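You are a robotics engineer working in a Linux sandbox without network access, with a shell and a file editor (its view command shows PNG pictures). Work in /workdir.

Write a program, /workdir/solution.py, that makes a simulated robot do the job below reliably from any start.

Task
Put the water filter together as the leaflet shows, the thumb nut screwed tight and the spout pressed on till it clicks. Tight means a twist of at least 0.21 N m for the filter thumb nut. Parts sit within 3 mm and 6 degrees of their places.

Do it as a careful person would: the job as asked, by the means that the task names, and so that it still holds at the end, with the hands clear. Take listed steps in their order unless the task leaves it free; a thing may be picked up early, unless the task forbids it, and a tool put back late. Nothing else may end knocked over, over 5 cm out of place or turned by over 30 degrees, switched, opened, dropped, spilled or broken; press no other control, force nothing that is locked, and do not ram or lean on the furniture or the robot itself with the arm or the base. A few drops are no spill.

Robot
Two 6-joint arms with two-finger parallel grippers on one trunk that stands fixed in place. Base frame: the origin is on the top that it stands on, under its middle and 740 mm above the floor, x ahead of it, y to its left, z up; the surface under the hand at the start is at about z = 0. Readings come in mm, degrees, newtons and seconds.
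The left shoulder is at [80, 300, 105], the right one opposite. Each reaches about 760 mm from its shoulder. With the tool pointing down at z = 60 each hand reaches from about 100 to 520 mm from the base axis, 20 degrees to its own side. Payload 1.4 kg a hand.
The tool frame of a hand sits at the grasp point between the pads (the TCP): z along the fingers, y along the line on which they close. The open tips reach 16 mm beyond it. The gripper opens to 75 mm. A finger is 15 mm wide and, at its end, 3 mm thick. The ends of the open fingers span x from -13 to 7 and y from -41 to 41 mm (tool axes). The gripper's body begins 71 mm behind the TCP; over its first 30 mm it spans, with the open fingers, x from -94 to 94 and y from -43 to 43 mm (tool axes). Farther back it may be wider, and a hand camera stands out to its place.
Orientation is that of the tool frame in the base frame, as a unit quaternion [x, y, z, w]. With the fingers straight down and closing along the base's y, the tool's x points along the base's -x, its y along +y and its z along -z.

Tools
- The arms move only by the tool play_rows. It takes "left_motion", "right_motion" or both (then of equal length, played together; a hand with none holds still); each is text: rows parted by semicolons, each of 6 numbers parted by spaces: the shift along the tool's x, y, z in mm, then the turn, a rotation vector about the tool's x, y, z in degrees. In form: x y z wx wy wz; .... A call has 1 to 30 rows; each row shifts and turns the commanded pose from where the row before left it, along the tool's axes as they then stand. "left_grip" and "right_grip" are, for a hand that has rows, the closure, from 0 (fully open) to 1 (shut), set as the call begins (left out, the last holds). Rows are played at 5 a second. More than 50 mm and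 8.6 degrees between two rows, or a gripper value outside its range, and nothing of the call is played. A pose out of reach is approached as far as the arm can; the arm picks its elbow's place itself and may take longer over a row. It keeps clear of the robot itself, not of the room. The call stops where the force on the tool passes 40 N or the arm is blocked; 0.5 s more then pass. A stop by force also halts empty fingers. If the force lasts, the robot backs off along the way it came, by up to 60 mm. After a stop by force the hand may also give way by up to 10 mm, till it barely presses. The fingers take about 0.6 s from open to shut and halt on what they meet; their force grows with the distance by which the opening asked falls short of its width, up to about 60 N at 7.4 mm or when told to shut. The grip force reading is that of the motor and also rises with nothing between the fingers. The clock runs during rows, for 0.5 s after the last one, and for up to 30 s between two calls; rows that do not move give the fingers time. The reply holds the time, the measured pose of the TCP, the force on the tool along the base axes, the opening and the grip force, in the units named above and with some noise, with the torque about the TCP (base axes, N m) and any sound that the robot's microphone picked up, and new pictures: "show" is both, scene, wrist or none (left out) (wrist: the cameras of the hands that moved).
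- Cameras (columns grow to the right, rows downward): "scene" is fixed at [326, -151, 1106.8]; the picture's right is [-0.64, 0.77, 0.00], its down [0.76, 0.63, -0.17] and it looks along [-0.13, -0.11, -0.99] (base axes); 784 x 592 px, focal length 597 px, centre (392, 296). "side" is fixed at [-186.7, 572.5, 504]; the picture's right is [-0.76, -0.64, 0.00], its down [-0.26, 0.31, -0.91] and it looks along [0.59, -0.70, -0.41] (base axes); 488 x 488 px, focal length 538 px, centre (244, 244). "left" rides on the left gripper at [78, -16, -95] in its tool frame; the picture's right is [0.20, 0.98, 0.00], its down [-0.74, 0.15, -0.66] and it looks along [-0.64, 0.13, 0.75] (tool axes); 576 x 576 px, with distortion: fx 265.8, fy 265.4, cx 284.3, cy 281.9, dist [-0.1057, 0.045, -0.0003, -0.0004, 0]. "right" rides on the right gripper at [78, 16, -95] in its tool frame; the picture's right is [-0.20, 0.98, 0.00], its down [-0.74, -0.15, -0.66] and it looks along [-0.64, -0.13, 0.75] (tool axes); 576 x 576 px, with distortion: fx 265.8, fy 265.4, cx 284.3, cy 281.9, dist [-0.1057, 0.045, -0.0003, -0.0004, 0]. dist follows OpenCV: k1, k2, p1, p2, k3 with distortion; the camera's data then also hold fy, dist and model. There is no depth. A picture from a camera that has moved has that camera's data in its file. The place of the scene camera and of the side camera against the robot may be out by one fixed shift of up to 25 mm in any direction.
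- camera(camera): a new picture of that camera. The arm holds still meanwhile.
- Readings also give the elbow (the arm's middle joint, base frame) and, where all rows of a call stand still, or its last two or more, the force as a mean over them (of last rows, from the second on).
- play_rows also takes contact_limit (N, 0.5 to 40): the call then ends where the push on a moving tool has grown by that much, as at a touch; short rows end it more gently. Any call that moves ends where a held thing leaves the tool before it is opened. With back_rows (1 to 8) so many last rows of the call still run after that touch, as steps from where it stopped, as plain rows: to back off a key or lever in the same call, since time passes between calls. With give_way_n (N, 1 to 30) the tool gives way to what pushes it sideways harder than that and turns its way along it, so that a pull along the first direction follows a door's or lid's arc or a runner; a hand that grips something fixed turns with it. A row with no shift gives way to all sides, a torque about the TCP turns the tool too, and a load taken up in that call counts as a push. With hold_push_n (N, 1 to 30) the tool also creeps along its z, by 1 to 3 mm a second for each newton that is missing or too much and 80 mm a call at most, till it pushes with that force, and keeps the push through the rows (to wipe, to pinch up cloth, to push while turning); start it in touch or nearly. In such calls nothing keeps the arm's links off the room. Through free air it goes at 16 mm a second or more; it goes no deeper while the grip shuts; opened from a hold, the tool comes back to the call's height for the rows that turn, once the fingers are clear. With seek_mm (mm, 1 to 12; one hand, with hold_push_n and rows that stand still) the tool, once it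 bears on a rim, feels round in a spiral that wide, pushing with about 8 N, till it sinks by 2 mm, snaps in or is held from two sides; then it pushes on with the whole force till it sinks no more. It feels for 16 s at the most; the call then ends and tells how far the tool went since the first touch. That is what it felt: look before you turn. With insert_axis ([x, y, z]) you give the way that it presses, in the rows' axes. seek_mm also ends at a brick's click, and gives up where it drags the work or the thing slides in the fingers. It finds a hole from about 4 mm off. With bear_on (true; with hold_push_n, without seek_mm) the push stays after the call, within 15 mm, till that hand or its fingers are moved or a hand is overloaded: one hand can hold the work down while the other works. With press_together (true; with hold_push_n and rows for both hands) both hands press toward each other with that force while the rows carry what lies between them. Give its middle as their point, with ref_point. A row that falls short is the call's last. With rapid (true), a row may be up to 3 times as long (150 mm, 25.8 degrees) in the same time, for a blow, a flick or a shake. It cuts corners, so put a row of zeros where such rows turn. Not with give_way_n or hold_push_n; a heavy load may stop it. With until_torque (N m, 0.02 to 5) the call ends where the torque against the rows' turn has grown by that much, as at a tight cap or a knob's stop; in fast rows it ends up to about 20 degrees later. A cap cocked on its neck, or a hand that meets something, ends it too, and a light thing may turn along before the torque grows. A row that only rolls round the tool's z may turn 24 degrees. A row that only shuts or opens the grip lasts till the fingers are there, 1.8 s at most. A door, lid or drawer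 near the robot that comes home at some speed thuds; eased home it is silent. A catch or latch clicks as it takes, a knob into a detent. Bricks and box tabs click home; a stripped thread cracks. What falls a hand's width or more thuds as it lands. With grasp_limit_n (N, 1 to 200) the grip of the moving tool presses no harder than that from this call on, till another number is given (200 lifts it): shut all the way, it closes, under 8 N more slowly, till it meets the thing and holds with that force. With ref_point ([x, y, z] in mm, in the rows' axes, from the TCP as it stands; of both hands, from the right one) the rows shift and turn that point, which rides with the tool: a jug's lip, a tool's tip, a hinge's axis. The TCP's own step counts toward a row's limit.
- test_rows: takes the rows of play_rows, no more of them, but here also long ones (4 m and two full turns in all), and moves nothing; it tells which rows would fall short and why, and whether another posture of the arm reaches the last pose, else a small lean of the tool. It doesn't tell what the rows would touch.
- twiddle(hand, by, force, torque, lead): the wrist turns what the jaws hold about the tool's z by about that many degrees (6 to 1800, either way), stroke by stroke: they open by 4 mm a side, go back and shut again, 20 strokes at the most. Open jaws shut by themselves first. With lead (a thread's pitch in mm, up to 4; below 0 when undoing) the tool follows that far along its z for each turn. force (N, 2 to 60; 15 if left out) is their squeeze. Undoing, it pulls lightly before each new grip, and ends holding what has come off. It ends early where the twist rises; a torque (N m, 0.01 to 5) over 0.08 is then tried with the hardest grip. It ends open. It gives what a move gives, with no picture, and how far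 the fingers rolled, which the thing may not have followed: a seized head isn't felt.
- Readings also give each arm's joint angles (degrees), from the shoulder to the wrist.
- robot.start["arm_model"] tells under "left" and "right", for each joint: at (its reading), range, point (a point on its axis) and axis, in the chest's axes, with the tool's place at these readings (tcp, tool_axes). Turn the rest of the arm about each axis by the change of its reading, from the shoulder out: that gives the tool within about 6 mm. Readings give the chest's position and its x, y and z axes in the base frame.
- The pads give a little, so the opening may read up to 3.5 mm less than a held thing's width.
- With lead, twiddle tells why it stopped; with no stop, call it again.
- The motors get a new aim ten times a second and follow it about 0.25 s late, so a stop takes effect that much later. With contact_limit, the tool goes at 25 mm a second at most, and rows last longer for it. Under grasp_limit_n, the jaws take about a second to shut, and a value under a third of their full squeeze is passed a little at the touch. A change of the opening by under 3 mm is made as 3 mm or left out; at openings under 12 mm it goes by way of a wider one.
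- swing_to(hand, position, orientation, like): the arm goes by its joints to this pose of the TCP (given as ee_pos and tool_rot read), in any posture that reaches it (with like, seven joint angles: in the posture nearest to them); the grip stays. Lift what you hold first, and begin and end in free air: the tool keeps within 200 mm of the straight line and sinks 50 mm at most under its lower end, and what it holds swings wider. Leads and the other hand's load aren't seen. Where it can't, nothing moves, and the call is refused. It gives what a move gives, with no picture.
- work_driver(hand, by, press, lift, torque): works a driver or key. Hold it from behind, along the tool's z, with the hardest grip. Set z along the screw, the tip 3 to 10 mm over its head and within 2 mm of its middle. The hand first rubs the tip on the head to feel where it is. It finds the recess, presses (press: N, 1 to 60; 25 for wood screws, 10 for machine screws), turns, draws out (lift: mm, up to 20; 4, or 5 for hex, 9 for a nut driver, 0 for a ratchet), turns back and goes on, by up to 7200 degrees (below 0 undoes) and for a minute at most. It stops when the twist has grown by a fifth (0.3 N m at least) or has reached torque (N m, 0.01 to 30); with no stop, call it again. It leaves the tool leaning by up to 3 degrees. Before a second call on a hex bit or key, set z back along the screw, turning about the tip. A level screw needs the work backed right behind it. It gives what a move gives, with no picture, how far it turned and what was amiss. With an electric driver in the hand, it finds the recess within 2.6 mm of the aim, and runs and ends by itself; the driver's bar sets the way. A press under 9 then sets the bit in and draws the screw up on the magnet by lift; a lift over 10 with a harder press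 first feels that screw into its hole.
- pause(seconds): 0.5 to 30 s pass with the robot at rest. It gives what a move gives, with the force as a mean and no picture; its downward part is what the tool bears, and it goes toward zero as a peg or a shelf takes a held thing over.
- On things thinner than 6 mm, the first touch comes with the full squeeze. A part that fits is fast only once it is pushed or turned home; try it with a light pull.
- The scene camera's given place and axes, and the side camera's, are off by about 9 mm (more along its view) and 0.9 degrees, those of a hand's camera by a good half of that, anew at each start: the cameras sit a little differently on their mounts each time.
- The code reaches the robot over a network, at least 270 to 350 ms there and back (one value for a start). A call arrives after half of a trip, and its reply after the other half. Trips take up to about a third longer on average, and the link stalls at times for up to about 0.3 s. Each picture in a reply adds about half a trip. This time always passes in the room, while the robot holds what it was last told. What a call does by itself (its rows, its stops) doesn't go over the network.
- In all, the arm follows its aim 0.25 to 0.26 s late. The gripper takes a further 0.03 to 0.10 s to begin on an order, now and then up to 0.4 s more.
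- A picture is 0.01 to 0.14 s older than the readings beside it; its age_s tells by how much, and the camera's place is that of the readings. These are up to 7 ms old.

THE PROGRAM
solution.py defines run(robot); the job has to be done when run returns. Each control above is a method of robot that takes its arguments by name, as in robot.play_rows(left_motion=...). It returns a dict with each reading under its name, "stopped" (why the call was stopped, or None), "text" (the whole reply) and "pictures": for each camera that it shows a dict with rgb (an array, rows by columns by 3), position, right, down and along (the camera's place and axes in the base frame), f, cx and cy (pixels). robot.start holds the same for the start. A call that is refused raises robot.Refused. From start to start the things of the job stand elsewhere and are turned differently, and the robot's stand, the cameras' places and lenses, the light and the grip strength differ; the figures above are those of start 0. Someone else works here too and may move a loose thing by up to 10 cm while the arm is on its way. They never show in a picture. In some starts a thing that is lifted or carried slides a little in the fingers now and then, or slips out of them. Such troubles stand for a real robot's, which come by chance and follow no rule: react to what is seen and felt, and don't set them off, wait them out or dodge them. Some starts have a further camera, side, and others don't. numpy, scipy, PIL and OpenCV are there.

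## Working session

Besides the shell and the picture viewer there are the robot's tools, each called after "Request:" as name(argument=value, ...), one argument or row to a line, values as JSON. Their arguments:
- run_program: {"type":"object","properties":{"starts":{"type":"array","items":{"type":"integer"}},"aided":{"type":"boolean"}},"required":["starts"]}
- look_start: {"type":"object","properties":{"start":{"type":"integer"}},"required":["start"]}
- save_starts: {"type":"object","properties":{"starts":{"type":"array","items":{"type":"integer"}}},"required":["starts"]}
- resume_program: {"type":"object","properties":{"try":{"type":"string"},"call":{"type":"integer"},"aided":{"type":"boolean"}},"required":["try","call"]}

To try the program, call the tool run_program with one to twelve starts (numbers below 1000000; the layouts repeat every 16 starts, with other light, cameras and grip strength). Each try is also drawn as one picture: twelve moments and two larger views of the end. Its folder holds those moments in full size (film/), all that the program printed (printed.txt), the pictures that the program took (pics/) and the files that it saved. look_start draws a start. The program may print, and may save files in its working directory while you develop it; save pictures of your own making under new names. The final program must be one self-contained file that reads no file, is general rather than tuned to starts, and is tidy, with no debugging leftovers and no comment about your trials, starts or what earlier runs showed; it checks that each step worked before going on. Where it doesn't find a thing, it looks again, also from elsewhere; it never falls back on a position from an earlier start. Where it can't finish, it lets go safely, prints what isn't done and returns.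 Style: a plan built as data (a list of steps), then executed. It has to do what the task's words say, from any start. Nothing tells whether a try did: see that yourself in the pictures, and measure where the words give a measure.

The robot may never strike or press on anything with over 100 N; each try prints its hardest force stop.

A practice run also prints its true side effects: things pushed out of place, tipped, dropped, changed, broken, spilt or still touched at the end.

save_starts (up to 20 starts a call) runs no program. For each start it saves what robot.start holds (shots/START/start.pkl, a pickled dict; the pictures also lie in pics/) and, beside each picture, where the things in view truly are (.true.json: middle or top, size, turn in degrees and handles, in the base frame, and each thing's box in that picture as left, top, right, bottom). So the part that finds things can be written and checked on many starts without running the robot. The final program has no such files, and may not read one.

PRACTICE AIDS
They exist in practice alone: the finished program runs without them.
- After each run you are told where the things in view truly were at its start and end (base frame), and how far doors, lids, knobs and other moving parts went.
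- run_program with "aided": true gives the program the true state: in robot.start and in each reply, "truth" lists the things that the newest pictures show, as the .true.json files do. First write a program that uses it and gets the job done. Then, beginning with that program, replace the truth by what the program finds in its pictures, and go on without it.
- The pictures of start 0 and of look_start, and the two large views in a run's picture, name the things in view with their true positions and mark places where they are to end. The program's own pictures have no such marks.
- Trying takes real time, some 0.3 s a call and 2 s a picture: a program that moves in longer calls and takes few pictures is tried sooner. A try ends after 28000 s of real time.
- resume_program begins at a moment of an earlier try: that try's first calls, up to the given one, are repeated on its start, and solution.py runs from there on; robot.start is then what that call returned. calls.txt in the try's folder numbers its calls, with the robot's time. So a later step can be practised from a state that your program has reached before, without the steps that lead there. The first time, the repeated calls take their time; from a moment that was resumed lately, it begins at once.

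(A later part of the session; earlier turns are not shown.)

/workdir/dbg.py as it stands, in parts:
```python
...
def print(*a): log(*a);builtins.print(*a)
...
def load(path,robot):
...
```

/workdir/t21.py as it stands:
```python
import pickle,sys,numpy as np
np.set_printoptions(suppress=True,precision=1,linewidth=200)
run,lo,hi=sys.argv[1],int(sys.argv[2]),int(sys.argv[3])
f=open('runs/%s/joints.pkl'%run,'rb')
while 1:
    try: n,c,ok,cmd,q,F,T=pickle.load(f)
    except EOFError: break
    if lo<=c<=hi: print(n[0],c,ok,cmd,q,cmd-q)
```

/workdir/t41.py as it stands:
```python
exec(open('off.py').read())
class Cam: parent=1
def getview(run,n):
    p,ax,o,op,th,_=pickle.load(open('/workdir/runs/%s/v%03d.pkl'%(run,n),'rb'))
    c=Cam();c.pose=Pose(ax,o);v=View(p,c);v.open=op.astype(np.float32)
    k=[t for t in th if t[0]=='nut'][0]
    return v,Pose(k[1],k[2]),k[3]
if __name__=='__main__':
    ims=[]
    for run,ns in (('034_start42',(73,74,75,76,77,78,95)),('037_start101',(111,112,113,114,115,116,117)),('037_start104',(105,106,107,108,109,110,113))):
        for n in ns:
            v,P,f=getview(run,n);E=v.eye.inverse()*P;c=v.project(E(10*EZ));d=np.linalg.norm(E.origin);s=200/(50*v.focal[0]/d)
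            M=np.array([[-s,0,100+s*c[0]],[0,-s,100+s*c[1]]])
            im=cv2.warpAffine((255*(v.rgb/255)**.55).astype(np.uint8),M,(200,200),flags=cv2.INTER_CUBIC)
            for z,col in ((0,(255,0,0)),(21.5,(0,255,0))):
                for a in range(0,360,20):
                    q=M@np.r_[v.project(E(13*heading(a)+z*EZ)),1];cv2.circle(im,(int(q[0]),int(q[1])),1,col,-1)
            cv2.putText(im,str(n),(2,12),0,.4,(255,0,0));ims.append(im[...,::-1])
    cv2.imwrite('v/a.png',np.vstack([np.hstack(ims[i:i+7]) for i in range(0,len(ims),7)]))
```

```bash
cd /workdir && sed -n 331,640p src/h_job.py; cat src/i_plan.py
```

```text
                self.lower(self.offset(thing)[2] + 6.0)
                self.watch()
            if z > self.offset(thing)[2] or self.lower(z, far * heading(sight + way), free=slack + 1.0) < slack:
                return True
        return False

    def lowest(self, seat):
        """The least height to which the hand can take the held part without meeting anything."""
        thing = self.arm.held
        return next((z for z in np.arange(seat, ROD_TOP - 9.0, 1.5)
                     if self.cell.ease(self.arm, self.over(z)) > 1.0
                     and self.cell.clearance(self.arm, self.over(z), grip_for(thing).open, [thing]) > 2.0), max(seat, ROD_TOP - 9.0))

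    def let_go(self):
        arm, thing = self.arm, self.arm.held
        arm.grip(grip_for(thing).open)
        arm.held = None
        return thing

    def expect(self, thing, z):
        """Take a part that has been let go to rest on its pin at a height; draw the fingers out from under a spout's arch."""
        play = 1.5 if thing.kind in WIDE else 0.5
        pose = Pose(righted(thing.pose.axes), self.base.pose([self.axis(thing)[0], 0.0, z]))
        tilt = 2.0 if thing.kind == "spout" else 0.7
        thing.put(pose, [play, play, 1.0, tilt, tilt, 2.0 * thing.shape.turned], self.base)
        hooked, thing.fallen = thing.fallen and thing.kind == "spout", False
        if hooked:
            self.arm.glide(self.arm.pose * Pose(None, -22.0 * EZ), 8.0)

    def lose(self, thing):
        """Take a part to have fallen somewhere near."""
        thing.pointing = at_height(thing.pose.axes[:, 2], 0.0)
        thing.put(Pose(righted(thing.pose.axes), at_height(thing.middle(), 0.0)), lying(15.0))
        thing.fallen = True
        thing.doubt(250.0)
        self.fitted = [other for other in self.fitted if other is not thing]

    def put_back(self):
        """Set the held part down where it was taken from."""
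        cell, arm, thing = self.cell, self.arm, self.arm.held
        self.lift_off()
        goal, middle = self.source * thing.local.inverse(), thing.shape.height / 2.0 * EZ
        if cell.ease(arm, goal) < 0.0 or self.askew() and thing.shape.height < 50.0:
            goal = Pose(self.taken.axes, self.source(middle) - self.taken.axes @ thing.local(middle))
        self.set_down(goal)

    def set_down(self, goal):
        cell, arm = self.cell, self.arm
        cell.travel(arm, cell.raised(arm, goal, goal.origin[2] + 45.0))
        arm.glide(goal, 8.0, free=0.0)
        self.lose(self.let_go())
        cell.rise(arm)

    def lift_off(self):
        """Raise the held part clear of its pin, if it is near that."""
        thing = self.arm.held
        if self.astride(thing) < 40.0:
            bottom = thing.pose(thing.shape.pieces[:, :3])[:, 2].min()
            self.cell.rise(self.arm, self.arm.pose.origin[2] + self.axis(thing)[1] + 20.0 - bottom)

    def seated(self, thing, seat):
        """Look whether a part lies at its height on its pin, and not caught above it."""
        cell, arm, (x, top) = self.cell, self.arm, self.axis(thing)
        self.expect(thing, seat)
        cell.rise(arm, 210.0)
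        views = [cell.look(arm)]
        for swing in (50.0, -50.0):
            if not thing.found:
                cell.hunt(self.base)
                views += filter(None, [cell.inspect(thing.middle(), swing, arm)])
        note("seat", thing.found, "%.2f" % thing.match, self.offset(thing))
        if not thing.found:
            play = 3.0 if thing.kind in WIDE else 0.7
            places = self.base.pose(np.mgrid[-2:3, -2:3, seat:top + 2.0].reshape(3, -1).T * [play, play, 1.0] + x * EX)
            scores = likeness(views, thing.shape, thing.pose.axes, places, 0.0, 90)
            note("scan", scores.max(), self.base.pose.inverse()(places[np.argmax(scores)]))
            if scores.max() < 0.3:
                self.lose(thing)
                raise Mishap("the %s is not on its pin" % thing.kind)
            thing.put(Pose(thing.pose.axes, places[np.argmax(scores)]), [1.0, 1.0, 1.0, 2.0, 2.0, 2.0 * thing.shape.turned], self.base)
        return abs(self.offset(thing)[2] - seat) < 3.0 and self.astride(thing) < 3.5

    # -- the steps

    def survey(self):
        cell = self.cell
        for arm in cell.arms:
            cell.rise(arm)
            cell.park(arm)
        cell.overview()
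        for thing in [thing for thing in cell.things + cell.unseen if thing.kind in ON_TABLE]:
            cell.hunt(thing)
        for tray in cell.all("tray"):
            matches = [tray.match for swing in (0.0, 60.0, -60.0) if cell.inspect(tray.pose.origin, swing)]
            if not tray.confirmed or max(matches, default=0.0) < 0.72:
                tray.doubt()
                raise Mishap("a tray does not show from close by")
        for thing in list(cell.unseen):
            cell.hunt(thing)
        cell.inspect(self.base.pose([20.0, 0.0, 40.0]))

    def thread(self, kind, seat):
        """Put a part onto its pin and see it down to its seat."""
        thing = self.arm.held or self.part(kind)
        if thing.parent is not self.base or not self.seated(thing, seat):
            if not self.arm.held:
                self.pick(thing)
            slack = SLACKS.get(kind, 6.0)
            if not self.threaded(thing):
                self.carry()
                self.enter(max(self.axis(thing)[1] - 9.0, seat - 2.0), slack)
            end = seat + 3.0 if kind in ("nut", "spout") else self.lowest(seat + 1.0)
            for z in (ROD_SHOULDER - 10.0, end) if end < ROD_SHOULDER - 14.0 else (end,):
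                self.slide(z, slack)
            if not self.seated(self.let_go(), seat):
                raise Mishap("the %s does not sit in its place" % kind)
        self.fitted.append(thing)

    def on_nut(self, arm, lean, angle):
        nut = self.cell.all("nut")[0]
        return pinch(attitude(bearing(self.base.pose.origin - arm.stand) + angle, lean), self.base.pose([0.0, 0.0, nut.local.origin[2] + 12.0]))

    def sweep(self):
        """The arm, its lean, and the angles between which it can turn the nut."""
        self.cell.hunt(self.base)
        choices = []
        for arm, lean in product(self.cell.arms, (12.0, 17.0, 23.0, 30.0, 38.0, 46.0)):
            ends = [next((a for a in sense * np.arange(0.0, 100.0, 4.0) if self.cell.ease(arm, self.on_nut(arm, lean, a + 4.0 * sense)) < 3.0),
                         sense * 100.0) for sense in (1.0, -1.0)]
            choices.append((ends[0] - ends[1] - 2.0 * lean, arm, lean, *ends))
        _, arm, lean, high, low = max(choices, key=lambda choice: choice[0])
        if high - low < 40.0:
            raise Trouble("no hand can turn the nut")
        return arm, lean, high, low

    def wind_back(self, arm, lean, angle):
        """Take the open fingers round the nut to an angle, and centre them on it by sight."""
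        nut, grip = self.cell.all("nut")[0], GRIPS["nut"]
        if arm is self.arm and np.linalg.norm(arm.pose(TIPS) - nut.pose([0.0, 0.0, 12.0])) < 9.0:
            now = wrap(bearing(-arm.pose.axes[:, 0]) - bearing(self.base.pose.origin - arm.stand))
            angles = np.r_[np.linspace(now, angle, int(abs(angle - now) / 17.0) + 2)[1:-1], angle - 5.0, angle - 1.5, angle]
            arm.follow([arm.aim(self.on_nut(arm, lean, a)) for a in angles], rapid=True, free=0.0)
        else:
            self.approach(nut, arm, nut.pose.inverse() * self.on_nut(arm, lean, angle))
        nut.loosen([0.1, 0.1, 0.5, 0.1, 0.1, 0.0])
        self.base.loosen(lying(0.8, 2.0))
        self.cell.look(arm)
        miss = np.linalg.norm(arm.pose(TIPS) - self.on_nut(arm, lean, angle)(TIPS))
        note("nut", nut.found, nut.local.origin, "miss %.1f" % miss, "base", self.base.pose.origin[:2], "%.1f" % bearing(self.base.pose.axes[:, 0]))
        if self.base.doubted or miss > (grip.open - grip.width) / 2.0:
            raise Mishap("the nut is not between the fingers")
        if miss > 1.2:
            arm.glide(arm.trimmed(self.on_nut(arm, lean, angle), TIPS))

    def wind(self, arm, lean, angles, push, **options):
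        """Turn the gripped nut through some angles, bearing down on it; gives the twist that is read."""
        whole = arm.follow([arm.bearing_down(arm.aim(self.on_nut(arm, lean, a)), push) for a in angles], rest=2, free=0.0, **options)
        note("wind", "%.0f" % angles[-1], "T %.2f" % arm.torque[2], "F", arm.force, "gap", arm.gap, "off", self.base.pose.inverse()(arm.pose(TIPS)))
        if arm.gap < GRIPS["nut"].width - 6.0:
            raise Mishap("the nut has left the fingers")
        return arm.torque[2] if whole else np.inf

    def idle(self):
        """The twist that is read while the nut runs free: the wrist's own friction."""
        return np.median(self.idle_twists or [0.1])

    def run_down(self):
        """Turn the nut with a light grip, stroke by stroke, till it is about to bear on the lid."""
        nut = self.cell.all("nut")[0]
        if nut.parent is not self.base:
            self.thread("nut", NUT_START)
        elif not nut.found and not self.seated(nut, nut.local.origin[2]):
            raise Mishap("the nut is not where it was on the rod")
        arm, lean, high, low = self.sweep()
        note("sweep", arm.name, lean, high, low)
        angles = np.linspace(high, low, int((high - low) / 15.0) + 2)[1:]
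        for _ in range(int(4000.0 / (high - low))):
            self.wind_back(arm, lean, high)
            left = nut.local.origin[2] - NUT_SEAT
            if left < 1.2:
                return
            twist = self.wind(arm, lean, angles, 1.5, wait=3, grip=0.0, grasp_limit_n=12.0, rapid=True, until_torque=0.25)
            arm.grip(GRIPS["nut"].open, rows=2)
            if left < 2.5 and twist > self.idle() + 0.1:
                return
            self.idle_twists.append(min(twist, 0.2))
        raise Trouble("the nut does not go down")

    def tighten(self):
        """Turn the nut on in small steps till the twist is well over what is asked; bearing down keeps the base still."""
        (arm, lean, high, low), push = self.sweep(), 12.0
        for _ in range(int(1000.0 / (high - low)) + 1):
            self.wind_back(arm, lean, high)
            arm.grip(0.0, grasp_limit_n=45.0)
            angle, twist, stiff = high, 0.0, 0.0
            while angle > low + 6.0 and twist < TWIST and stiff < 60.0:
                step = min(24.0 if twist < 0.15 and angle < high else 12.0, angle - low)
                angle -= step
                twist = self.wind(arm, lean, angle + step * np.array([0.6, 0.2, 0.0]), push) - self.idle()
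                stiff = stiff + step if twist >= 0.15 else 0.0
            self.wind(arm, lean, [angle + 1.0], 0.0)
            arm.grip(GRIPS["nut"].open)
            if twist >= TWIST or stiff >= 60.0 and twist >= TWIST - 0.04:
                self.cell.rise(arm)
                return
            push = min(push + 5.0 * (stiff >= 60.0), 22.0)
        raise Trouble("the nut does not get tight")

    def aim_spout(self):
        """Turn the spout on its nipple till a look shows it pointing about outward; end holding it there."""
        cell, spout = self.cell, self.cell.all("spout")[0]
        holds, turns = spout_holds((12.0, 6.0, 18.0, 26.0)), ((1.0, 0.0), (0.6, 4.0), (0.3, 5.0))
        for _ in range(7):
            cell.hunt(self.base)
            yaw, choices = bearing(spout.local.axes[:, 0]), []
            for arm, (rank, hold), (share, cost) in product(cell.arms, enumerate(holds), turns):
                poses = [self.base.pose * Pose(turn(EZ, yaw * (1.0 - k)), spout.local.origin) for k in (0.0, share / 2.0, share)]
                merit = self.stance(spout, arm, hold, [(0.0, poses)])[0]
                if merit > -3.0:
                    choices.append((min(merit, 5.0) - 0.3 * rank * (merit > 0.0) - cost, arm, hold, share))
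            if not choices:
                break
            merit, arm, hold, share = max(choices, key=lambda choice: choice[0])
            note("spout yaw %.1f" % yaw, arm.name, share, merit, bearing(hold.axes[:, 2]), np.degrees(np.arccos(-hold.axes[2, 2])))
            self.approach(spout, arm, hold)
            self.seize(spout, hold)
            self.watch()
            for _ in range(2):
                self.turn_spout(yaw * (1.0 - share))
            if share == 1.0 and abs(yaw) < 12.0:
                return
            if not self.seated(self.let_go(), SPOUT_SEAT + 1.0):
                raise Mishap("the spout has come off its nipple")
        raise Trouble("the spout cannot be turned outward")

    def turn_spout(self, yaw):
        arm, spout = self.arm, self.arm.held
        pose = self.base.pose.inverse() * spout.pose
        now = bearing(pose.axes[:, 0])
        if abs(now - yaw) > 1.2:
            yaws = np.r_[np.linspace(now, yaw, int(abs(now - yaw) / 5.0) + 2)[1:], yaw]
            arm.follow([arm.aim(self.over(pose.origin[2], axes=self.base.pose.axes @ turn(EZ, a))) for a in yaws], free=0.0)
            self.base.loosen(lying(0.5, 0.7))
            self.watch()
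        note("turned", self.offset(spout), "%.1f" % bearing((self.base.pose.inverse() * spout.pose).axes[:, 0]), np.degrees(spout.pose.axes[:2, 2]), arm.force)

    def clicked(self):
        return any("snap" in arm.heard for arm in self.cell.arms)

    def press_spout(self):
        """Press the spout down harder and harder till it clicks, and see that it points outward."""
        spout = self.cell.all("spout")[0]
        if self.arm.held:
            self.expect(self.let_go(), SPOUT_SEAT + 1.0)
        if spout.parent is not self.base:
            self.thread("spout", SPOUT_SEAT + 1.0)
        if not self.clicked():
            self.aim_spout()
            arm = self.arm
            rest = arm.q + arm.bias
            for force in np.arange(8.0, 45.0, 5.0):
                if not self.clicked() and arm.force[2] < 33.0:
                    arm.send(arm.spaced([arm.bearing_down(rest, force)]) + [arm.bearing_down(rest, force)] * 3)
                    note("press", force, arm.force, arm.torque, self.offset(spout), arm.heard)
            arm.send(arm.spaced([rest]) + [rest])
            self.let_go()
        if not self.seated(spout, SPOUT_SEAT) or not self.clicked():
            raise Mishap("the spout has not clicked home")
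        note("spout", spout.found, self.offset(spout), bearing(spout.local.axes[:, 0]))
        if abs(bearing(spout.local.axes[:, 0])) > 6.0:
            raise Trouble("the spout does not point outward")

    def withdraw(self):
        for arm in self.cell.arms:
            self.cell.park(arm)

    # -- when things go wrong

    def regroup(self):
        """Get the hand into free air after a mishap, with what it still holds properly."""
        arm, thing = self.arm, self.arm.held
        if thing and not self.holding():
            arm.held = None
            if self.astride(thing) < 20.0:
                self.expect(thing, self.offset(thing)[2])
            else:
                self.lose(thing)
        if not arm.held:
            arm.grip(min(arm.gap + 16.0, OPEN))
            self.cell.rise(arm)
            arm.grip(OPEN, rows=2)
        elif self.askew():
            self.put_back()
        elif not self.threaded(thing):
            self.lift_off()
            self.cell.rise(arm)

    def leave_off(self):
        """Let go safely and take the hands out of the way."""
        if self.holding() and not self.threaded(self.arm.held):
            self.put_back()
        self.arm.grip(min(self.arm.gap + 16.0, OPEN))
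        self.arm.held = None
        self.cell.rise(self.arm)
        self.withdraw()


# ---------------------------------------------------------------- the plan

PLAN = [
    ("find the parts", Job.survey, ()),
    ("fit the seal ring", Job.thread, ("ring", 22.0)),
    ("fit the first strainer disc", Job.thread, ("disc", 22.0)),
    ("fit the carbon cartridge", Job.thread, ("carbon cartridge", 29.0)),
    ("fit the second strainer disc", Job.thread, ("disc", 59.0)),
    ("fit the resin cartridge", Job.thread, ("resin cartridge", 66.0)),
    ("fit the third strainer disc", Job.thread, ("disc", 96.0)),
    ("fit the mineral cartridge", Job.thread, ("mineral cartridge", 103.0)),
    ("fit the sleeve", Job.thread, ("sleeve", 26.0)),
    ("fit the lid", Job.thread, ("lid", 136.0)),
    ("set the thumb nut on the rod", Job.thread, ("nut", NUT_START)),
    ("run the thumb nut down", Job.run_down, ()),
    ("screw the thumb nut tight", Job.tighten, ()),
    ("set the spout on its nipple", Job.thread, ("spout", SPOUT_SEAT + 1.0)),
    ("press the spout on", Job.press_spout, ()),
    ("take the hands clear", Job.withdraw, ()),
]
ATTEMPTS = 8


def carry_out(job, label, action, arguments):
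    """Do one step, starting it anew after a mishap."""
    for attempt in range(ATTEMPTS):
        try:
            if attempt:
                job.regroup()
            return action(job, *arguments)
        except Mishap as mishap:
            print("%s: %s" % (label, mishap))
    raise Trouble("it went wrong %d times" % ATTEMPTS)


def run(robot):
    job = Job(Cell(robot))
    for done, step in enumerate(PLAN):
        try:
            carry_out(job, *step)
        except (Trouble, robot.Refused) as trouble:
            print("Stopped: %s. Not done: %s." % (trouble, "; ".join(label for label, _, _ in PLAN[done:])))
            with suppress(Trouble, robot.Refused):
                job.leave_off()
            return
    print("The water filter is assembled.")
```

```bash
cd /workdir && ls runs | tail -8 && grep -n "choose\|nut\b" runs/037_start101/printed.txt | cut -c1-260 | tail -60 | head -50; cat dbg.py; cat xs.py xf.py xr.py
```

```text
033_start50
034_start42
035_start42
036_start42
037_start101
037_start103
037_start104
037_start108
11:set the thumb nut on the rod: EMULATED SLIP
12:set the thumb nut on the rod: the right arm does not reach far enough
13:set the thumb nut on the rod: the right arm does not reach far enough
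14:set the thumb nut on the rod: the right arm does not reach far enough
15:set the thumb nut on the rod: the right arm does not reach far enough
16:set the thumb nut on the rod: the right arm does not reach far enough
17:set the thumb nut on the rod: the right arm does not reach far enough
18:set the thumb nut on the rod: the right arm does not reach far enough
# ---- development harness
import pickle, os, time
np.set_printoptions(suppress=True, linewidth=220, precision=1)
KIND={'filter base':'base','seal ring':'ring','strainer disc':'disc','filter sleeve':'sleeve','filter lid':'lid','filter thumb nut':'nut','filter spout':'spout','cartridge tray':'tray','housing tray':'tray'}
DBG=dict(n=0,truth=[],calls=0)
import builtins
def log(*a):
    with open('log.txt','a') as f: builtins.print(*a,file=f)
def print(*a): log(*a);builtins.print(*a)
def truth_pose(t):
    R=turn(EZ,t['yaw']);o=at_height(t['centre'],t['foot_top_z'][0])
    if t['name']=='filter base': o=o-R@[19.8,0,0]
    if t['name']=='filter spout': o=o-R@[17.7,0,0]
    return Pose(R,o)
def truth_of(thing):
    c=[t for t in DBG['truth'] if KIND.get(t['name'],t['name'])==thing.kind and 'foot_top_z' in t]
    return min(c,key=lambda t:np.linalg.norm(truth_pose(t).origin-thing.pose.origin)) if c else None
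class Spy:
    def __init__(self,robot): DBG['truth']=robot.start.get('truth') or []; pickle.dump(dict(robot.start),open('start.pkl','wb')); self.r=robot; self.start=robot.start; self.Refused=robot.Refused
    def __getattr__(self,k):
        if k.startswith('__') or k=='r': raise AttributeError(k)
        f=getattr(self.r,k)
        def g(**kw):
            rep=f(**kw);DBG['calls']+=1
            if rep.get('truth'):
                new=rep['truth'];names=[t['name'] for t in new]
                DBG['truth']=new+[t for t in DBG['truth'] if t['name'] not in names or ('disc' in t['name'] and names.count(t['name'])<3 and min(np.linalg.norm(np.subtract(t['centre'],u['centre'])) for u in new if 'disc' in u['name'])>3 )]
            odd=[str(v)[:150] for kk,v in rep.items() if k!='test_rows' and v and ('reach' in kk or 'sound' in kk or 'heard' in kk or kk=='stopped')]
            if odd: (log if 'torque grew' in odd[0] or odd==['snap'] else print)('  !',DBG['calls'],k,odd)
            DBG['last']=rep
            return rep
        return g
    def __getstate__(self): return {'x':1}
    def __setstate__(self,s): pass
def snap(cell,view,tag):
    im=(255*(view.rgb/255)**0.75).astype(np.uint8);im=cv2.resize(im,None,fx=2,fy=2,interpolation=cv2.INTER_CUBIC)
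    for l in outlines(view,cell.things,cell.things):
        o,w=view.nearest_edges(l.pixels,l.along,l.normals,1,l.thing.shape.gains)
        for p,g in zip(l.pixels,(w>.3)&(np.abs(o)<1)): cv2.circle(im,(int((p[0]+.25)*16),int((p[1]+.25)*16)),8,(0,255,0) if g else (255,0,255),-1,cv2.LINE_AA,3)
    if view.camera is not cell.scene: im=im[::-1,::-1]
    cv2.imwrite('o%03d_%s.jpg'%(DBG['n'],tag),im[...,::-1],[1,88]);DBG['n']+=1
_look=Cell.look
def look(self,arm,*a,**k):
    b=arm.pose;v=_look(self,arm,*a,**k)
    log('   look',DBG['n'],'c%d'%DBG['calls'],arm.name[0],'jump',arm.pose.minus(b),' '.join('%s%.0f'%(t.kind[:2] if t.found else t.kind[:2].upper(),t.match*10) for t in self.things if t.shown>.25))
    pickle.dump((dict(rgb=v.rgb,f=v.focal[0],fy=v.focal[1],cx=v.centre[0]+.5,cy=v.centre[1]+.5,dist=v.radial),v.eye.axes,v.eye.origin,v.open>.5,[(t.kind,t.pose.axes,t.pose.origin,t.found) for t in self.things],DBG['truth']),open('v%03d.pkl'%DBG['n'],'wb'))
    snap(self,v,arm.name[0]);return v
Cell.look=look
def report(cell,rel=None):
    out=[]
    for t in cell.things:
        tt=truth_of(t)
        if tt: out.append('%s%s'%(t.kind[:3],t.pose.origin-truth_pose(tt).origin))
    log('   est-true',' '.join(out))
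def _module():
    import sys,types
    m=types.ModuleType('sol');m.__dict__.update({k:v for k,v in globals().items() if not k.startswith('__')});sys.modules['sol']=m
    for k,v in list(globals().items()):
        if isinstance(v,type) and v.__module__=='<run_path>': v.__module__='sol'
def save(obj,name):
    _module()
    pickle.dump((obj,dict(DBG,last=None)),open(name+'.pkl','wb'));log('saved',name,'at call',DBG['calls'])
def load(path,robot):
    _module()
    obj,d=pickle.load(open('/workdir/runs/'+path+'.pkl','rb'));DBG.update(d)
    cell=getattr(obj,'cell',obj)
    for t in cell.things: t.shape=SHAPES[t.kind]
    for t in cell.things+[a.fingers for a in cell.arms]: t.__dict__.setdefault('fallen',False);t.__dict__.setdefault('hints',[]);t.__dict__.setdefault('pointing',np.zeros(3))
    for o in [cell]+cell.arms: o.robot=robot
    obj.__dict__.setdefault('shunned',[])
    for t in cell.all('ribs'): t.put(t.pose,np.zeros(6))
    return obj
def note(*a): log('  ',*a)
def note_offset(job,arm,tag=''):
    t=arm.held;b=job.base;cell=job.cell
    J=t.jacobian()[:3]-levered(b.jacobian(),t.pose.origin-b.pose.origin)[:3]
    R=turn(EZ,arm.q[0]).T
    log('   to',tag,'c%d'%DBG['calls'],np.round(R@(t.pose.origin-b.pose.origin),1),'sd',np.sqrt(np.diag(R@J@cell.belief.cover@J.T@R.T)),'tilt',R[:2,:2]@np.degrees(t.pose.axes[:2,2]),'F',R@arm.force)
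_send=Arm.send
def send(self,commands,*a,**k):
    ok=_send(self,commands,*a,**k)
    with open('joints.pkl','ab') as f: pickle.dump((self.name,DBG['calls'],ok,np.array(commands[-1]),self.q.copy(),self.force,self.torque),f)
    return ok
Arm.send=send

# emulated slips (development only): kind -> (lift, sideways shift, tilt)
SLIPS={'ring':(60,14,0),'disc':(42,3,0),'carbon cartridge':(70,10,12),'sleeve':(42,0,3),'lid':(42,3,0),'nut':(42,2,0),'spout':(42,2,0)}
_take=Job.take
def take(self,thing,arm,grasp):
    if thing.kind not in SLIPS or getattr(thing,'slipped',False): return _take(self,thing,arm,grasp)
    thing.slipped=True;lift,side,tilt=SLIPS[thing.kind]
    self.approach(thing,arm,grasp);self.seize(thing,grasp)
    self.cell.rise(arm,arm.pose.origin[2]+lift)
    rng=np.random.default_rng(int(arm.pose.origin[0]*100));h=heading(rng.uniform(0,360))
    if side or tilt: arm.glide(arm.pose.nudged(np.r_[side*h,-tilt*heading(arm.q[0]+90)]))
    arm.grip(min(grip_for(thing).open+10,75));arm.held=None;self.lose(thing)
    raise Mishap('EMULATED SLIP')
Job.take=take


LOAD,FROM,UPTO=None,0,16
def run(robot):
    robot=Spy(robot)
    job=load(LOAD,robot) if LOAD else Job(Cell(robot))
    t0=time.process_time()
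    for k in range(FROM,UPTO):
        log('== step',k,PLAN[k][0],'call',DBG['calls'],'t %.0f'%(DBG.get('last') or {}).get('time',0),'cpu %.0f'%(time.process_time()-t0))
        try:
            carry_out(job,*PLAN[k])
        except (Trouble,robot.Refused) as e:
            print('STOPPED',k,repr(e)); save(job,'fail')
            with suppress(Trouble,robot.Refused): job.leave_off()
            return
        if k==0: report(job.cell)
        save(job,'p%d'%k)
    print('DONE t %.0f'%DBG['last']['time'])


LOAD,FROM,UPTO=None,0,16
def run(robot):
    robot=Spy(robot)
    job=load(LOAD,robot) if LOAD else Job(Cell(robot))
    t0=time.process_time()
    for k in range(FROM,UPTO):
        log('== step',k,PLAN[k][0],'call',DBG['calls'],'t %.0f'%(DBG.get('last') or {}).get('time',0),'cpu %.0f'%(time.process_time()-t0))
        try:
            carry_out(job,*PLAN[k])
        except (Trouble,robot.Refused) as e:
            print('STOPPED',k,repr(e)); save(job,'fail')
            with suppress(Trouble,robot.Refused): job.leave_off()
            return
        if k==0: report(job.cell)
        save(job,'p%d'%k)
    print('DONE t %.0f'%DBG['last']['time'])


LOAD,FROM,UPTO='031_start42/p9',10,13
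def run(robot):
    robot=Spy(robot)
    job=load(LOAD,robot);DBG['calls']=219
    for a in job.cell.arms: a.restart(robot.start,.6);a.parked=False
    job.arm=job.cell.arms[1];nut=job.cell.all('nut')[0];job.lose(nut);nut.pointing=heading(-99);job.regroup()
    for k in range(FROM,UPTO):
        log('== step',k,PLAN[k][0],'call',DBG['calls'],'t %.0f'%(DBG.get('last') or {}).get('time',0))
        try:
            carry_out(job,*PLAN[k])
        except (Trouble,robot.Refused) as e:
            print('STOPPED',k,repr(e)); save(job,'fail')
            with suppress(Trouble,robot.Refused): job.leave_off()
            return
        save(job,'p%d'%k)
    print('DONE t %.0f'%DBG['last']['time'])
```

```bash
cd /workdir && awk '/== step 10/{f=1} f' runs/037_start101/log.txt | cut -c1-220 | head -50; echo ------; awk '/== step 10/{f=1} f' runs/037_start104/log.txt | cut -c1-200 | head -50
```

```text
== step 10 set the thumb nut on the rod call 372 t 1022 cpu 62
   choose nut [-16.8 -16.8 -16.8 -16.8   4.9   7.5   7.    6.5]
   look 108 c374 r jump [ 0.  -0.   0.2  0.  -0.   0. ] tr10 nu7 sp7
   look 109 c376 r jump [ 0.2 -0.3  0.1 -0.   0.  -0.1] tr8 nu7 sp8
   at [ 0.5  1.1  0.4  0.2  0.5 -1.3]
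   gap 30.2
set the thumb nut on the rod: EMULATED SLIP
   spotted nut 0.81 [198.3  39.4  22.4] 25
   look 110 c388 r jump [-0.2 -0.  -0.2 -0.   0.1  0. ] tr6 sp7
   look 111 c390 r jump [ 0.1  0.2 -0.2  0.   0.1  0.1] tr10 nu8
   look 112 c394 r jump [-0.4  0.3  0.2  0.1 -0.   0.1] tr8 ba7 nu7 sp8
   choose nut [ -0.3 -16.9  -2.1 -13.9  -6.1 -17.   -4.1 -17.  -31.2 -30.2  -5.4 -15.8   2.8 -10.4 -34.   -3.6]
   look 113 c397 r jump [ 0.3  0.1 -0.   0.  -0.1  0. ] tr9 nu7 sp7
   look 114 c399 r jump [ 0.2 -0.1  0.3  0.  -0.  -0. ] tr10 nu7 sp6
   at [ 0.3 -0.8  0.2  0.6  0.5 -0.3]
   gap 31.2
   look 115 c403 r jump [-0.5  1.1 -0.1  0.2  0.   0.1] tr9 nu8 sp7
   in hand [-1.5  0.1 -2.4  1.1  1.5  0.7] [ 7.  56.9]
   look 116 c406 r jump [ 0.   0.8 -0.1  0.2 -0.   0.1] LI5 mi7 nu6 sl5
   slid? True 0.61 -> 0.65 [-0.4 -0.1  0.5  0.1  0.2  0.2]
set the thumb nut on the rod: the right arm does not reach far enough
   look 117 c409 r jump [-0.2  0.1 -0.8  0.1  0.1 -0. ] LI4 mi8 nu8 sl5
set the thumb nut on the rod: the right arm does not reach far enough
   look 118 c412 r jump [ 0.2 -0.   0.6 -0.1 -0.2  0.2] li5 mi7 nu7 sl5
set the thumb nut on the rod: the right arm does not reach far enough
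   look 119 c415 r jump [ 0.1  0.4 -0.4  0.2 -0.1  0.1] LI4 mi7 nu7 sl6
set the thumb nut on the rod: the right arm does not reach far enough
   look 120 c418 r jump [ 0.2  0.1  0.  -0.1 -0.   0.1] LI3 mi8 nu8 SL4
   look 121 c421 r jump [ 0.  -0.3 -0.  -0.   0.  -0.2] tr9 ba7 RI5 mi10 re9 di9 di8 DI5 nu7 ca6 sl6
   look 122 c424 r jump [ 0.   0.3 -0.1  0.1 -0.   0. ] li6 mi7 nu7 sl5
   slid? True 0.68 -> 0.65 [-0.9 -0.3  1.2  0.   0.2  0.5]
set the thumb nut on the rod: the right arm does not reach far enough
   look 123 c427 r jump [-0.   0.2 -0.4  0.1  0.  -0. ] LI3 mi7 nu6 sl6
   slid? True 0.65 -> 0.70 [-0.6 -0.1  0.8  0.   0.4 -0. ]
set the thumb nut on the rod: the right arm does not reach far enough
   look 124 c430 r jump [-0.1 -0.8  0.6 -0.1 -0.  -0.2] LI5 mi8 nu6 SL4
   slid? True 0.65 -> 0.71 [-1.3 -0.4  1.4 -0.  -0.6  0.5]
   look 125 c432 r jump [-0.1 -0.2 -0.1 -0.   0.  -0.1] tr9 ba7 RI5 mi9 re9 di9 di8 DI6 nu6 ca6 sl5
   look 126 c434 r jump [ 0.   0.4  0.   0.1 -0.   0. ] LI4 mi7 nu7 sl6
set the thumb nut on the rod: the right arm does not reach far enough
STOPPED 10 Trouble('it went wrong 8 times')
saved fail at call 434
------
== step 10 set the thumb nut on the rod call 357 t 952 cpu 52
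   choose nut [-16.9 -16.9 -17.  -17.    4.9   7.5   7.    6.5]
   look 102 c359 r jump [ 0.5  0.3 -0.1  0.  -0.1 -0. ] tr9 nu8 sp8
   look 103 c361 r jump [ 0.2  0.4  0.2  0.1 -0.   0. ] tr9 nu8 sp8
   at [ 0.2 -0.2 -0.9  1.3 -0.1 -1.7]
   gap 30.7
set the thumb nut on the rod: EMULATED SLIP
   spotted nut 0.84 [253.1  64.1  23. ] -110
   look 104 c372 r jump [-0.1 -0.  -0.3 -0.2 -0.   0. ] tr8 sp9
   look 105 c374 r jump [ 0.1 -0.2 -0.1 -0.1 -0.  -0. ] tr10 nu7
   look 106 c378 r jump [-0.1  0.1  0.5  0.1 -0.   0. ] tr10 ba8 li8 mi8 ri8 re9 di9 di9 di10 ca6 nu6 sl6 sp8
   choose nut [  8.   -4.4   7.   -3.3   6.  -17.    5.  -15.3  -8.4   5.9 -17.2   5.1  -4.  -14.5 -14.4 -12.8]
   look 107 c382 l jump [ 0.3 -0.7  1.9 -0.2 -0.5 -0.1] tr10 nu8 sp9
   look 108 c384 l jump [-0.9 -0.2 -0.2 -0.  -0.1 -0.1] tr9 nu7 sp9
   at [ 1.2 -0.9  1.4 -0.1  0.  -0.7]
   gap 31.3
   look 109 c390 l jump [ 0.  -0.2 -0.1  0.1 -0.1 -0. ] tr9 NU5 sp9
   slid? True 0.53 -> 0.68 [ 5.1  0.1 -6.  -0.2  5.3  0.1]
   in hand [ 4.8  0.1 -4.9 -0.2  5.4  0.1] [-23.3 -52.3]
   look 110 c393 l jump [-0.7 -0.2 -0.9  0.2 -0.  -0.1] tr9 li8 mi7 re8 di8 nu8 sl6
   to 172.0 c394 [ -0.9  -1.1 170.6] sd [0.9 0.4 0.4] tilt [ 0.3 -0.6] F [ 3.3 -0.1  1.7]
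   look 111 c395 l jump [-0.1 -0.3  1.  -0.1 -0.   0. ] tr9 li7 mi7 re8 di9 nu8 sl5
   to 157.3 c396 [ -0.2  -0.2 161.5] sd [0.8 0.4 0.4] tilt [-0.1 -0.9] F [4.4 0.6 2.3]
   to 167.5155356574317 c397 [ -2.   -0.7 166.6] sd [0.9 0.4 0.6] tilt [ 0.5 -0.6] F [-4.8  0.1 -3.3]
   look 112 c398 l jump [-0.1  0.1 -0.5  0.1  0.1  0. ] tr9 li7 mi7 re8 di8 nu7 sl4
   slid? True 0.66 -> 0.76 [ 6.2 -0.1 -9.   0.1 -0.3 -0.1]
   to 157.3 c399 [ -1.4  -0.6 159.8] sd [0.8 0.4 0.6] tilt [-1.2 -0.5] F [-3.7  0.2  0.4]
   look 113 c400 l jump [-0.1 -0.5  0.9 -0.2 -0.  -0. ] tr10 LI6 mi6 re7 di8 nu6 sl6
   slid? True 0.61 -> 0.62 [ 0.3  0.1 -0.4  0.2  0.3 -0.4]
   look 114 c403 l jump [ 0.1  0.  -0.2  0.   0.   0. ] tr10 li7 mi6 NU5 SL5
   look 115 c407 r jump [-0.3  0.5 -0.1  0.1  0.1  0.1] tr10 ba7 li7 mi8 ri7 re9 di8 di9 DI5 ca8 NU4 sl7 sp9
   look 116 c411 l jump [-0.8 -0.3 -0.2  0.   0.  -0.1] tr7 ba9 li8 ri6 re7 di8 DI5 DI5 CA5 NU3 sl8 sp9
   look 117 c414 l jump [ 0.8  0.3 -0.3  0.  -0.   0.1] ba8 li8 RI5 re8 di8 di8 DI1 ca6 NU4 sl7
   seat False 0.36 [ -0.   -0.  159.3]
   scan 0.1983671694624518 [  0.7   1.4 160.3]
set the thumb nut on the rod: the nut is not on its pin
   spotted nut 0.64 [ 546.7 -444.4   18.8] 165
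   look 118 c420 r jump [-0.   0.2 -0.   0.   0.   0. ] tr10 ba7 li6 mi8 ri7 re9 di9 di8 DI5 ca7 sl6 sp8
   spotted nut 0.56 [ 488.3 -510.4   15.5] 172
   look 119 c422 r jump [-0.1 -0.4 -0.  -0.   0.  -0. ] ba8 NU6
   spotted nut 0.46 [ 490.2 -466.3   16.8] -6
   look 120 c426 r jump [ 0.2 -0.3  0.  -0.1 -0.1  0. ] tr9 NU8
   choose nut [-16.8 -16.8 -16.8 -16.8 -16.8 -16.8 -16.8 -16.8  -6.6   5.9 -11.1   5.1  -8.2 -14.7 -19.4  -8.7]
   spotted nut 0.38 [ 570.2 -404.4   18.6] -168
   look 121 c429 r jump [ 0.   0.1 -0.2  0.  -0.1  0. ] NU4
   spotted nut 0.40 [ 579.8 -400.6   15.9] 63
   look 122 c430 r jump [-0. -0.  0. -0. -0. -0.] NU4
set the thumb nut on the rod: the nut does not show where it was
   spotted nut 0.49 [ 519.9 -420.9   16.3] -15
   look 123 c435 r jump [-0.2  0.2 -0.1 -0.   0.1  0.3] ba9 NU6
```

```bash
cd /workdir && python3 t21.py 037_start101 403 416; cat mock2.py | head -60; sed -n 1,30p t42.py
```

```text
r 403 True [69.3 35.4 64.2 80.9  1.5 11.3] [70.  36.9 65.8 79.4  0.9 10.5] [-0.7 -1.5 -1.6  1.5  0.5  0.8]
r 404 True [ 64.8  -6.5 103.9  86.3 -52.  -60.8] [ 65.2  -5.6 103.1  85.3 -50.6 -59.1] [-0.4 -1.   0.8  1.  -1.4 -1.7]
r 405 True [  61.8  -24.1  134.7   84.6  -87.  -109.2] [  62.1  -25.   134.    83.1  -85.9 -106.8] [-0.4  0.9  0.7  1.5 -1.  -2.4]
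r 406 True [  61.6  -25.1  135.1   82.2  -87.  -106.2] [  62.1  -25.   134.    83.1  -85.9 -106.8] [-0.5 -0.1  1.  -0.9 -1.1  0.6]
r 407 True [  61.3  -26.7  125.6   87.7  -85.5 -102.6] [  61.9  -26.6  126.7   87.5  -86.  -102.8] [-0.6 -0.1 -1.1  0.2  0.4  0.2]
r 408 True [  62.7  -24.2  134.8   84.4  -82.7 -108.3] [  62.6  -24.   133.8   84.3  -83.9 -107.8] [ 0.1 -0.3  0.9  0.1  1.2 -0.5]
r 409 True [  62.7  -24.2  134.8   84.4  -82.7 -108.3] [  62.6  -24.   133.8   84.3  -83.9 -107.8] [ 0.1 -0.3  0.9  0.1  1.2 -0.5]
r 410 True [  61.4  -25.7  124.1   87.7  -83.6 -104.4] [  62.   -24.9  125.1   87.6  -84.  -105.5] [-0.7 -0.8 -0.9  0.1  0.4  1.2]
r 411 True [  62.6  -25.2  134.7   84.6  -86.9 -108.3] [  62.3  -26.2  133.9   83.   -85.7 -105.4] [ 0.2  1.   0.8  1.6 -1.2 -2.9]
r 412 True [  62.6  -25.2  134.7   84.5  -86.9 -108.2] [  62.4  -26.7  134.2   81.8  -85.8 -104. ] [ 0.2  1.5  0.5  2.6 -1.1 -4.1]
r 413 True [  61.2  -28.3  126.4   87.6  -85.5 -100.3] [  61.9  -27.8  127.6   86.3  -85.8 -100.5] [-0.7 -0.5 -1.2  1.3  0.3  0.3]
r 414 True [  62.5  -24.7  134.7   84.1  -82.9 -107.7] [  62.7  -24.   133.2   85.5  -84.1 -110.3] [-0.2 -0.7  1.5 -1.4  1.1  2.5]
r 415 True [  62.5  -24.7  134.7   84.1  -82.9 -107.7] [  62.7  -24.3  133.3   84.9  -84.1 -109.5] [-0.2 -0.4  1.3 -0.7  1.1  1.8]
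r 416 True [  61.5  -26.2  124.7   87.7  -83.9 -106.2] [  61.9  -25.5  125.8   87.6  -84.2 -107.3] [-0.4 -0.7 -1.1  0.1  0.3  1. ]
s=open('mock.py').read().replace("if t.kind!='tray': t.put(Pose(t.pose.axes,t.pose.origin+np.r_[R.rng.normal(size=2)*15,0]),lying(1))",
"""if t.kind!='tray':
                p=t.middle()+np.r_[R.rng.normal(size=2)*15,0];P=Pose(righted(t.pose.axes),at_height(p,6*(t.kind!='base')+7*(t.kind in ON_RIBS)))
                if t.shape.postures and R.rng.random()<.7: P=Pose(turn(EZ,R.rng.uniform(0,360)),at_height(p,18))*t.shape.postures[0]
                t.put(P,lying(1));t.fallen=P.toppled() or t.fallen and t.kind in ON_RIBS""")
exec(s)
s=open('t41.py').read().split("if __name__")[0];exec(s)
import re
FL=Pose(turn(EX,180.0),21.5*EZ)
shapes=[Shape(0,13).circle(r,z,f,density=2.5) for r,z,f in ((13,.3,"out down"),(12.6,.2,"out down"),(13,.6,"out down"),(12.8,.3,None))]
for run in ('031_start42','035_start42','036_start42','037_start101','037_start103','037_start104'):
    for f in sorted(glob.glob('/workdir/runs/%s/v*.pkl'%run)):
        n=int(f[-7:-4])
        if n<70: continue
        v,P,found=getview(run,n)
        if not(found and P.toppled() and P.origin[2]<30): continue
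        out=[]
        for b in shapes:
            out.append('%3d/%3d'%tuple(100*likeness([v],b,Q.axes,Q(np.outer([-.5,0,.5],EZ)),0.,24).max() for Q in (P,P*FL)))
        print(run,n,'d %.0f'%np.linalg.norm(v.eye.origin-P.origin),'cos %.1f'%(unit(v.eye.origin-P.origin)@P.axes[:,2]),'ax %4.0f'%bearing(P.axes[:,2]),*out)
```

```bash
cd /workdir && ls runs/037_start108 | grep -v '^[ovp][0-9]' ; python3 - <<'EOF'
import json,glob,collections
for s in (108,):
    for f in sorted(glob.glob('shots/%d/pics/*scene*.true.json'%s)+glob.glob('shots/%d/*scene*.true.json'%s)):
        d=json.load(open(f))
        d=d if isinstance(d,list) else d.get('things',d)
        for t in d: print({k:v for k,v in t.items() if k in('name','centre','size','yaw','foot_top_z','top')})
names=collections.Counter()
for s in range(16):
    seen=set()
    for f in glob.glob('shots/%d/**/*.true.json'%s,recursive=True):
        d=json.load(open(f)); d=d if isinstance(d,list) else d.get('things',d)
        seen|={t['name'] for t in d}
    names.update(seen)
print(names)
EOF
```

```text
calls.txt
film
film.png
joints.pkl
log.txt
pics
printed.txt
solution.py
start.pkl
{'name': 'filter base', 'centre': [321.0, -191.0, 82.0], 'size': [150.0, 100.0, 164.0], 'yaw': 136.0, 'foot_top_z': [0.0, 164.0]}
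{'name': 'seal ring', 'centre': [191.0, 172.0, 15.0], 'size': [56.0, 56.0, 4.0], 'yaw': -103.0, 'foot_top_z': [13.0, 17.0]}
{'name': 'strainer disc', 'centre': [210.0, -422.0, 17.0], 'size': [44.0, 44.0, 7.0], 'yaw': -90.0, 'foot_top_z': [13.0, 20.0]}
{'name': 'carbon cartridge', 'centre': [330.0, -490.0, 21.0], 'size': [44.0, 44.0, 30.0], 'yaw': -90.0, 'foot_top_z': [6.0, 36.0]}
{'name': 'strainer disc', 'centre': [210.0, -490.0, 17.0], 'size': [44.0, 44.0, 7.0], 'yaw': -90.0, 'foot_top_z': [13.0, 20.0]}
{'name': 'resin cartridge', 'centre': [330.0, -558.0, 21.0], 'size': [44.0, 44.0, 30.0], 'yaw': -90.0, 'foot_top_z': [6.0, 36.0]}
{'name': 'strainer disc', 'centre': [210.0, -558.0, 17.0], 'size': [44.0, 44.0, 7.0], 'yaw': -90.0, 'foot_top_z': [13.0, 20.0]}
{'name': 'mineral cartridge', 'centre': [330.0, -422.0, 21.0], 'size': [44.0, 44.0, 30.0], 'yaw': -90.0, 'foot_top_z': [6.0, 36.0]}
{'name': 'filter sleeve', 'centre': [347.0, 135.0, 64.0], 'size': [56.0, 56.0, 116.0], 'yaw': -103.0, 'foot_top_z': [6.0, 122.0]}
{'name': 'filter lid', 'centre': [251.0, 101.0, 14.0], 'size': [59.0, 59.0, 16.0], 'yaw': -103.0, 'foot_top_z': [6.0, 22.0]}
{'name': 'filter thumb nut', 'centre': [166.0, 65.0, 16.0], 'size': [32.0, 30.0, 20.0], 'yaw': -103.0, 'foot_top_z': [6.0, 26.0]}
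{'name': 'filter spout', 'centre': [298.0, 28.0, 66.0], 'size': [53.0, 17.0, 120.0], 'yaw': 167.0, 'foot_top_z': [6.0, 126.0]}
{'name': 'small washing tub', 'centre': [258.0, -734.0, 45.0], 'size': [190.0, 300.0, 90.0], 'yaw': -89.0, 'foot_top_z': [0.0, 90.0]}
{'name': 'small yellow t-shirt', 'centre': [270.0, -741.0, 35.0]}
{'name': 'cartridge tray', 'centre': [280.0, -490.0, 9.0], 'size': [230.0, 270.0, 18.0], 'yaw': -90.0, 'foot_top_z': [0.0, 18.0]}
{'name': 'housing tray', 'centre': [251.0, 101.0, 10.0], 'size': [230.0, 270.0, 20.0], 'yaw': -103.0, 'foot_top_z': [0.0, 20.0]}
Counter({'carbon cartridge': 16, 'mineral cartridge': 16, 'filter spout': 16, 'strainer disc': 16, 'seal ring': 16, 'resin cartridge': 16, 'filter base': 16, 'filter sleeve': 16, 'cartridge tray': 16, 'housing tray': 16, 'filter thumb nut': 16, 'filter lid': 16, 'small washing tub': 14, 'small yellow t-shirt': 13, 'filter leaflet': 4})
```

```bash
cd /workdir && python3 - <<'EOF'
import json,glob,collections,numpy as np
for s in list(range(16))+[108]:
    T={}
    for f in glob.glob('shots/%d/**/*.true.json'%s,recursive=True):
        d=json.load(open(f)); d=d if isinstance(d,list) else d.get('things',d)
        for t in d: T[t['name']]=t
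    print(s,*['%s %s %s'%(k.split()[0][:4]+k.split()[-1][:4],[int(v) for v in T[k]['centre'][:2]],int(T[k].get('yaw',0))) for k in ('housing tray','filter base','cartridge tray','small washing tub','filter leaflet') if k in T],sep=' | ')
EOF
head -c 900 runs/037_start108/calls.txt; cat runs/037_start108/printed.txt | cut -c1-150
```

```text
0 | houstray [296, 70] -89 | filtbase [348, -243] -57 | carttray [330, -540] -90 | smaltub [315, -780] -90
1 | houstray [315, 131] -82 | filtbase [333, -204] 96 | carttray [330, -490] -90 | smaltub [315, -730] -90
2 | houstray [288, 93] -89 | filtbase [298, -250] -25 | carttray [330, -490] -90 | smaltub [305, -745] -84
3 | houstray [291, 384] -76 | filtbase [326, 80] 178 | carttray [330, -240] -90 | filtleaf [569, 158] -90
4 | houstray [225, 79] -73 | filtbase [285, -258] -4 | carttray [280, -540] -90 | filtleaf [535, -339] -88
5 | houstray [274, 139] -82 | filtbase [300, -262] -20 | carttray [280, -490] -90 | smaltub [265, -730] -90
6 | houstray [285, 84] -74 | filtbase [347, -240] -119 | carttray [330, -540] -90 | smaltub [315, -780] -90
7 | houstray [311, 382] -96 | filtbase [266, 103] 78 | carttray [330, -240] -90 | smaltub [315, -480] -90
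8 | houstray [317, 77] -95 | filtbase [356, -237] -90 | carttray [330, -540] -90 | smaltub [315, -780] -90
9 | houstray [240, 99] -82 | filtbase [305, -233] 83 | carttray [280, -490] -90 | smaltub [265, -730] -90
10 | houstray [267, 101] -93 | filtbase [277, -211] -43 | carttray [280, -490] -90 | smaltub [265, -730] -90
11 | houstray [280, 173] -101 | filtbase [382, -215] 82 | carttray [330, -440] -90 | smaltub [315, -680] -90 | filtleaf [597, -111] -90
12 | houstray [251, 101] -103 | filtbase [321, -191] 136 | carttray [280, -490] -90 | smaltub [257, -736] -89
13 | houstray [283, 145] -98 | filtbase [321, -220] -171 | carttray [330, -440] -90 | smaltub [315, -680] -90 | filtleaf [588, -161] -92
14 | houstray [224, 100] -95 | filtbase [286, -193] -2 | carttray [280, -490] -90 | smaltub [265, -730] -90
15 | houstray [267, 356] -90 | filtbase [356, 71] 15 | carttray [330, -240] -90 | smaltub [315, -480] -90
108 | houstray [251, 101] -103 | filtbase [321, -191] 136 | carttray [280, -490] -90 | smaltub [258, -734] -89
1 3.0 s play_rows
2 6.6 s play_rows
3 9.8 s play_rows
4 14.3 s play_rows
5 14.7 s camera
6 26.4 s play_rows
7 29.5 s play_rows
8 30.6 s play_rows
9 38.4 s play_rows
10 39.5 s play_rows
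11 47.2 s play_rows
12 53.3 s play_rows
13 55.2 s play_rows
14 56.3 s play_rows
15 63.3 s play_rows
16 64.4 s play_rows
17 70.6 s play_rows
18 71.7 s play_rows
19 78.6 s play_rows
20 84.5 s play_rows
21 85.6 s play_rows
22 92.4 s play_rows
23 95.9 s play_rows
24 97.0 s play_rows
25 103.8 s play_rows
26 105.9 s play_rows
27 107.0 s play_rows
28 109.7 s play_rows
29 110.8 s play_rows
30 113.5 s play_rows
31 115.6 s play_rows
32 118.8 s play_rows
33 121.1 s play_rows
34 123.2 s play_rows
35 125.3 s play_rows
36 127.4 s play_rows
37 130.7 s play_rows
38 132.2 s play_rows
39 138.4 s play_rows
40 143.5 s play_rows
41 144.6 s play_rows
42 151.4 s play_rows
43 157.3 s play_rows
44 158.5 s play_rows
45 165.4 s playfit the seal ring: EMULATED SLIP
fit the first strainer disc: EMULATED SLIP
fit the first strainer disc: EMULATED SLIP
fit the carbon cartridge: EMULATED SLIP
fit the third strainer disc: EMULATED SLIP
fit the sleeve: EMULATED SLIP
fit the lid: the lid does not show where it was
set the thumb nut on the rod: EMULATED SLIP
set the spout on its nipple: EMULATED SLIP
press the spout on: the spout does not show where it was
DONE t 1538
```

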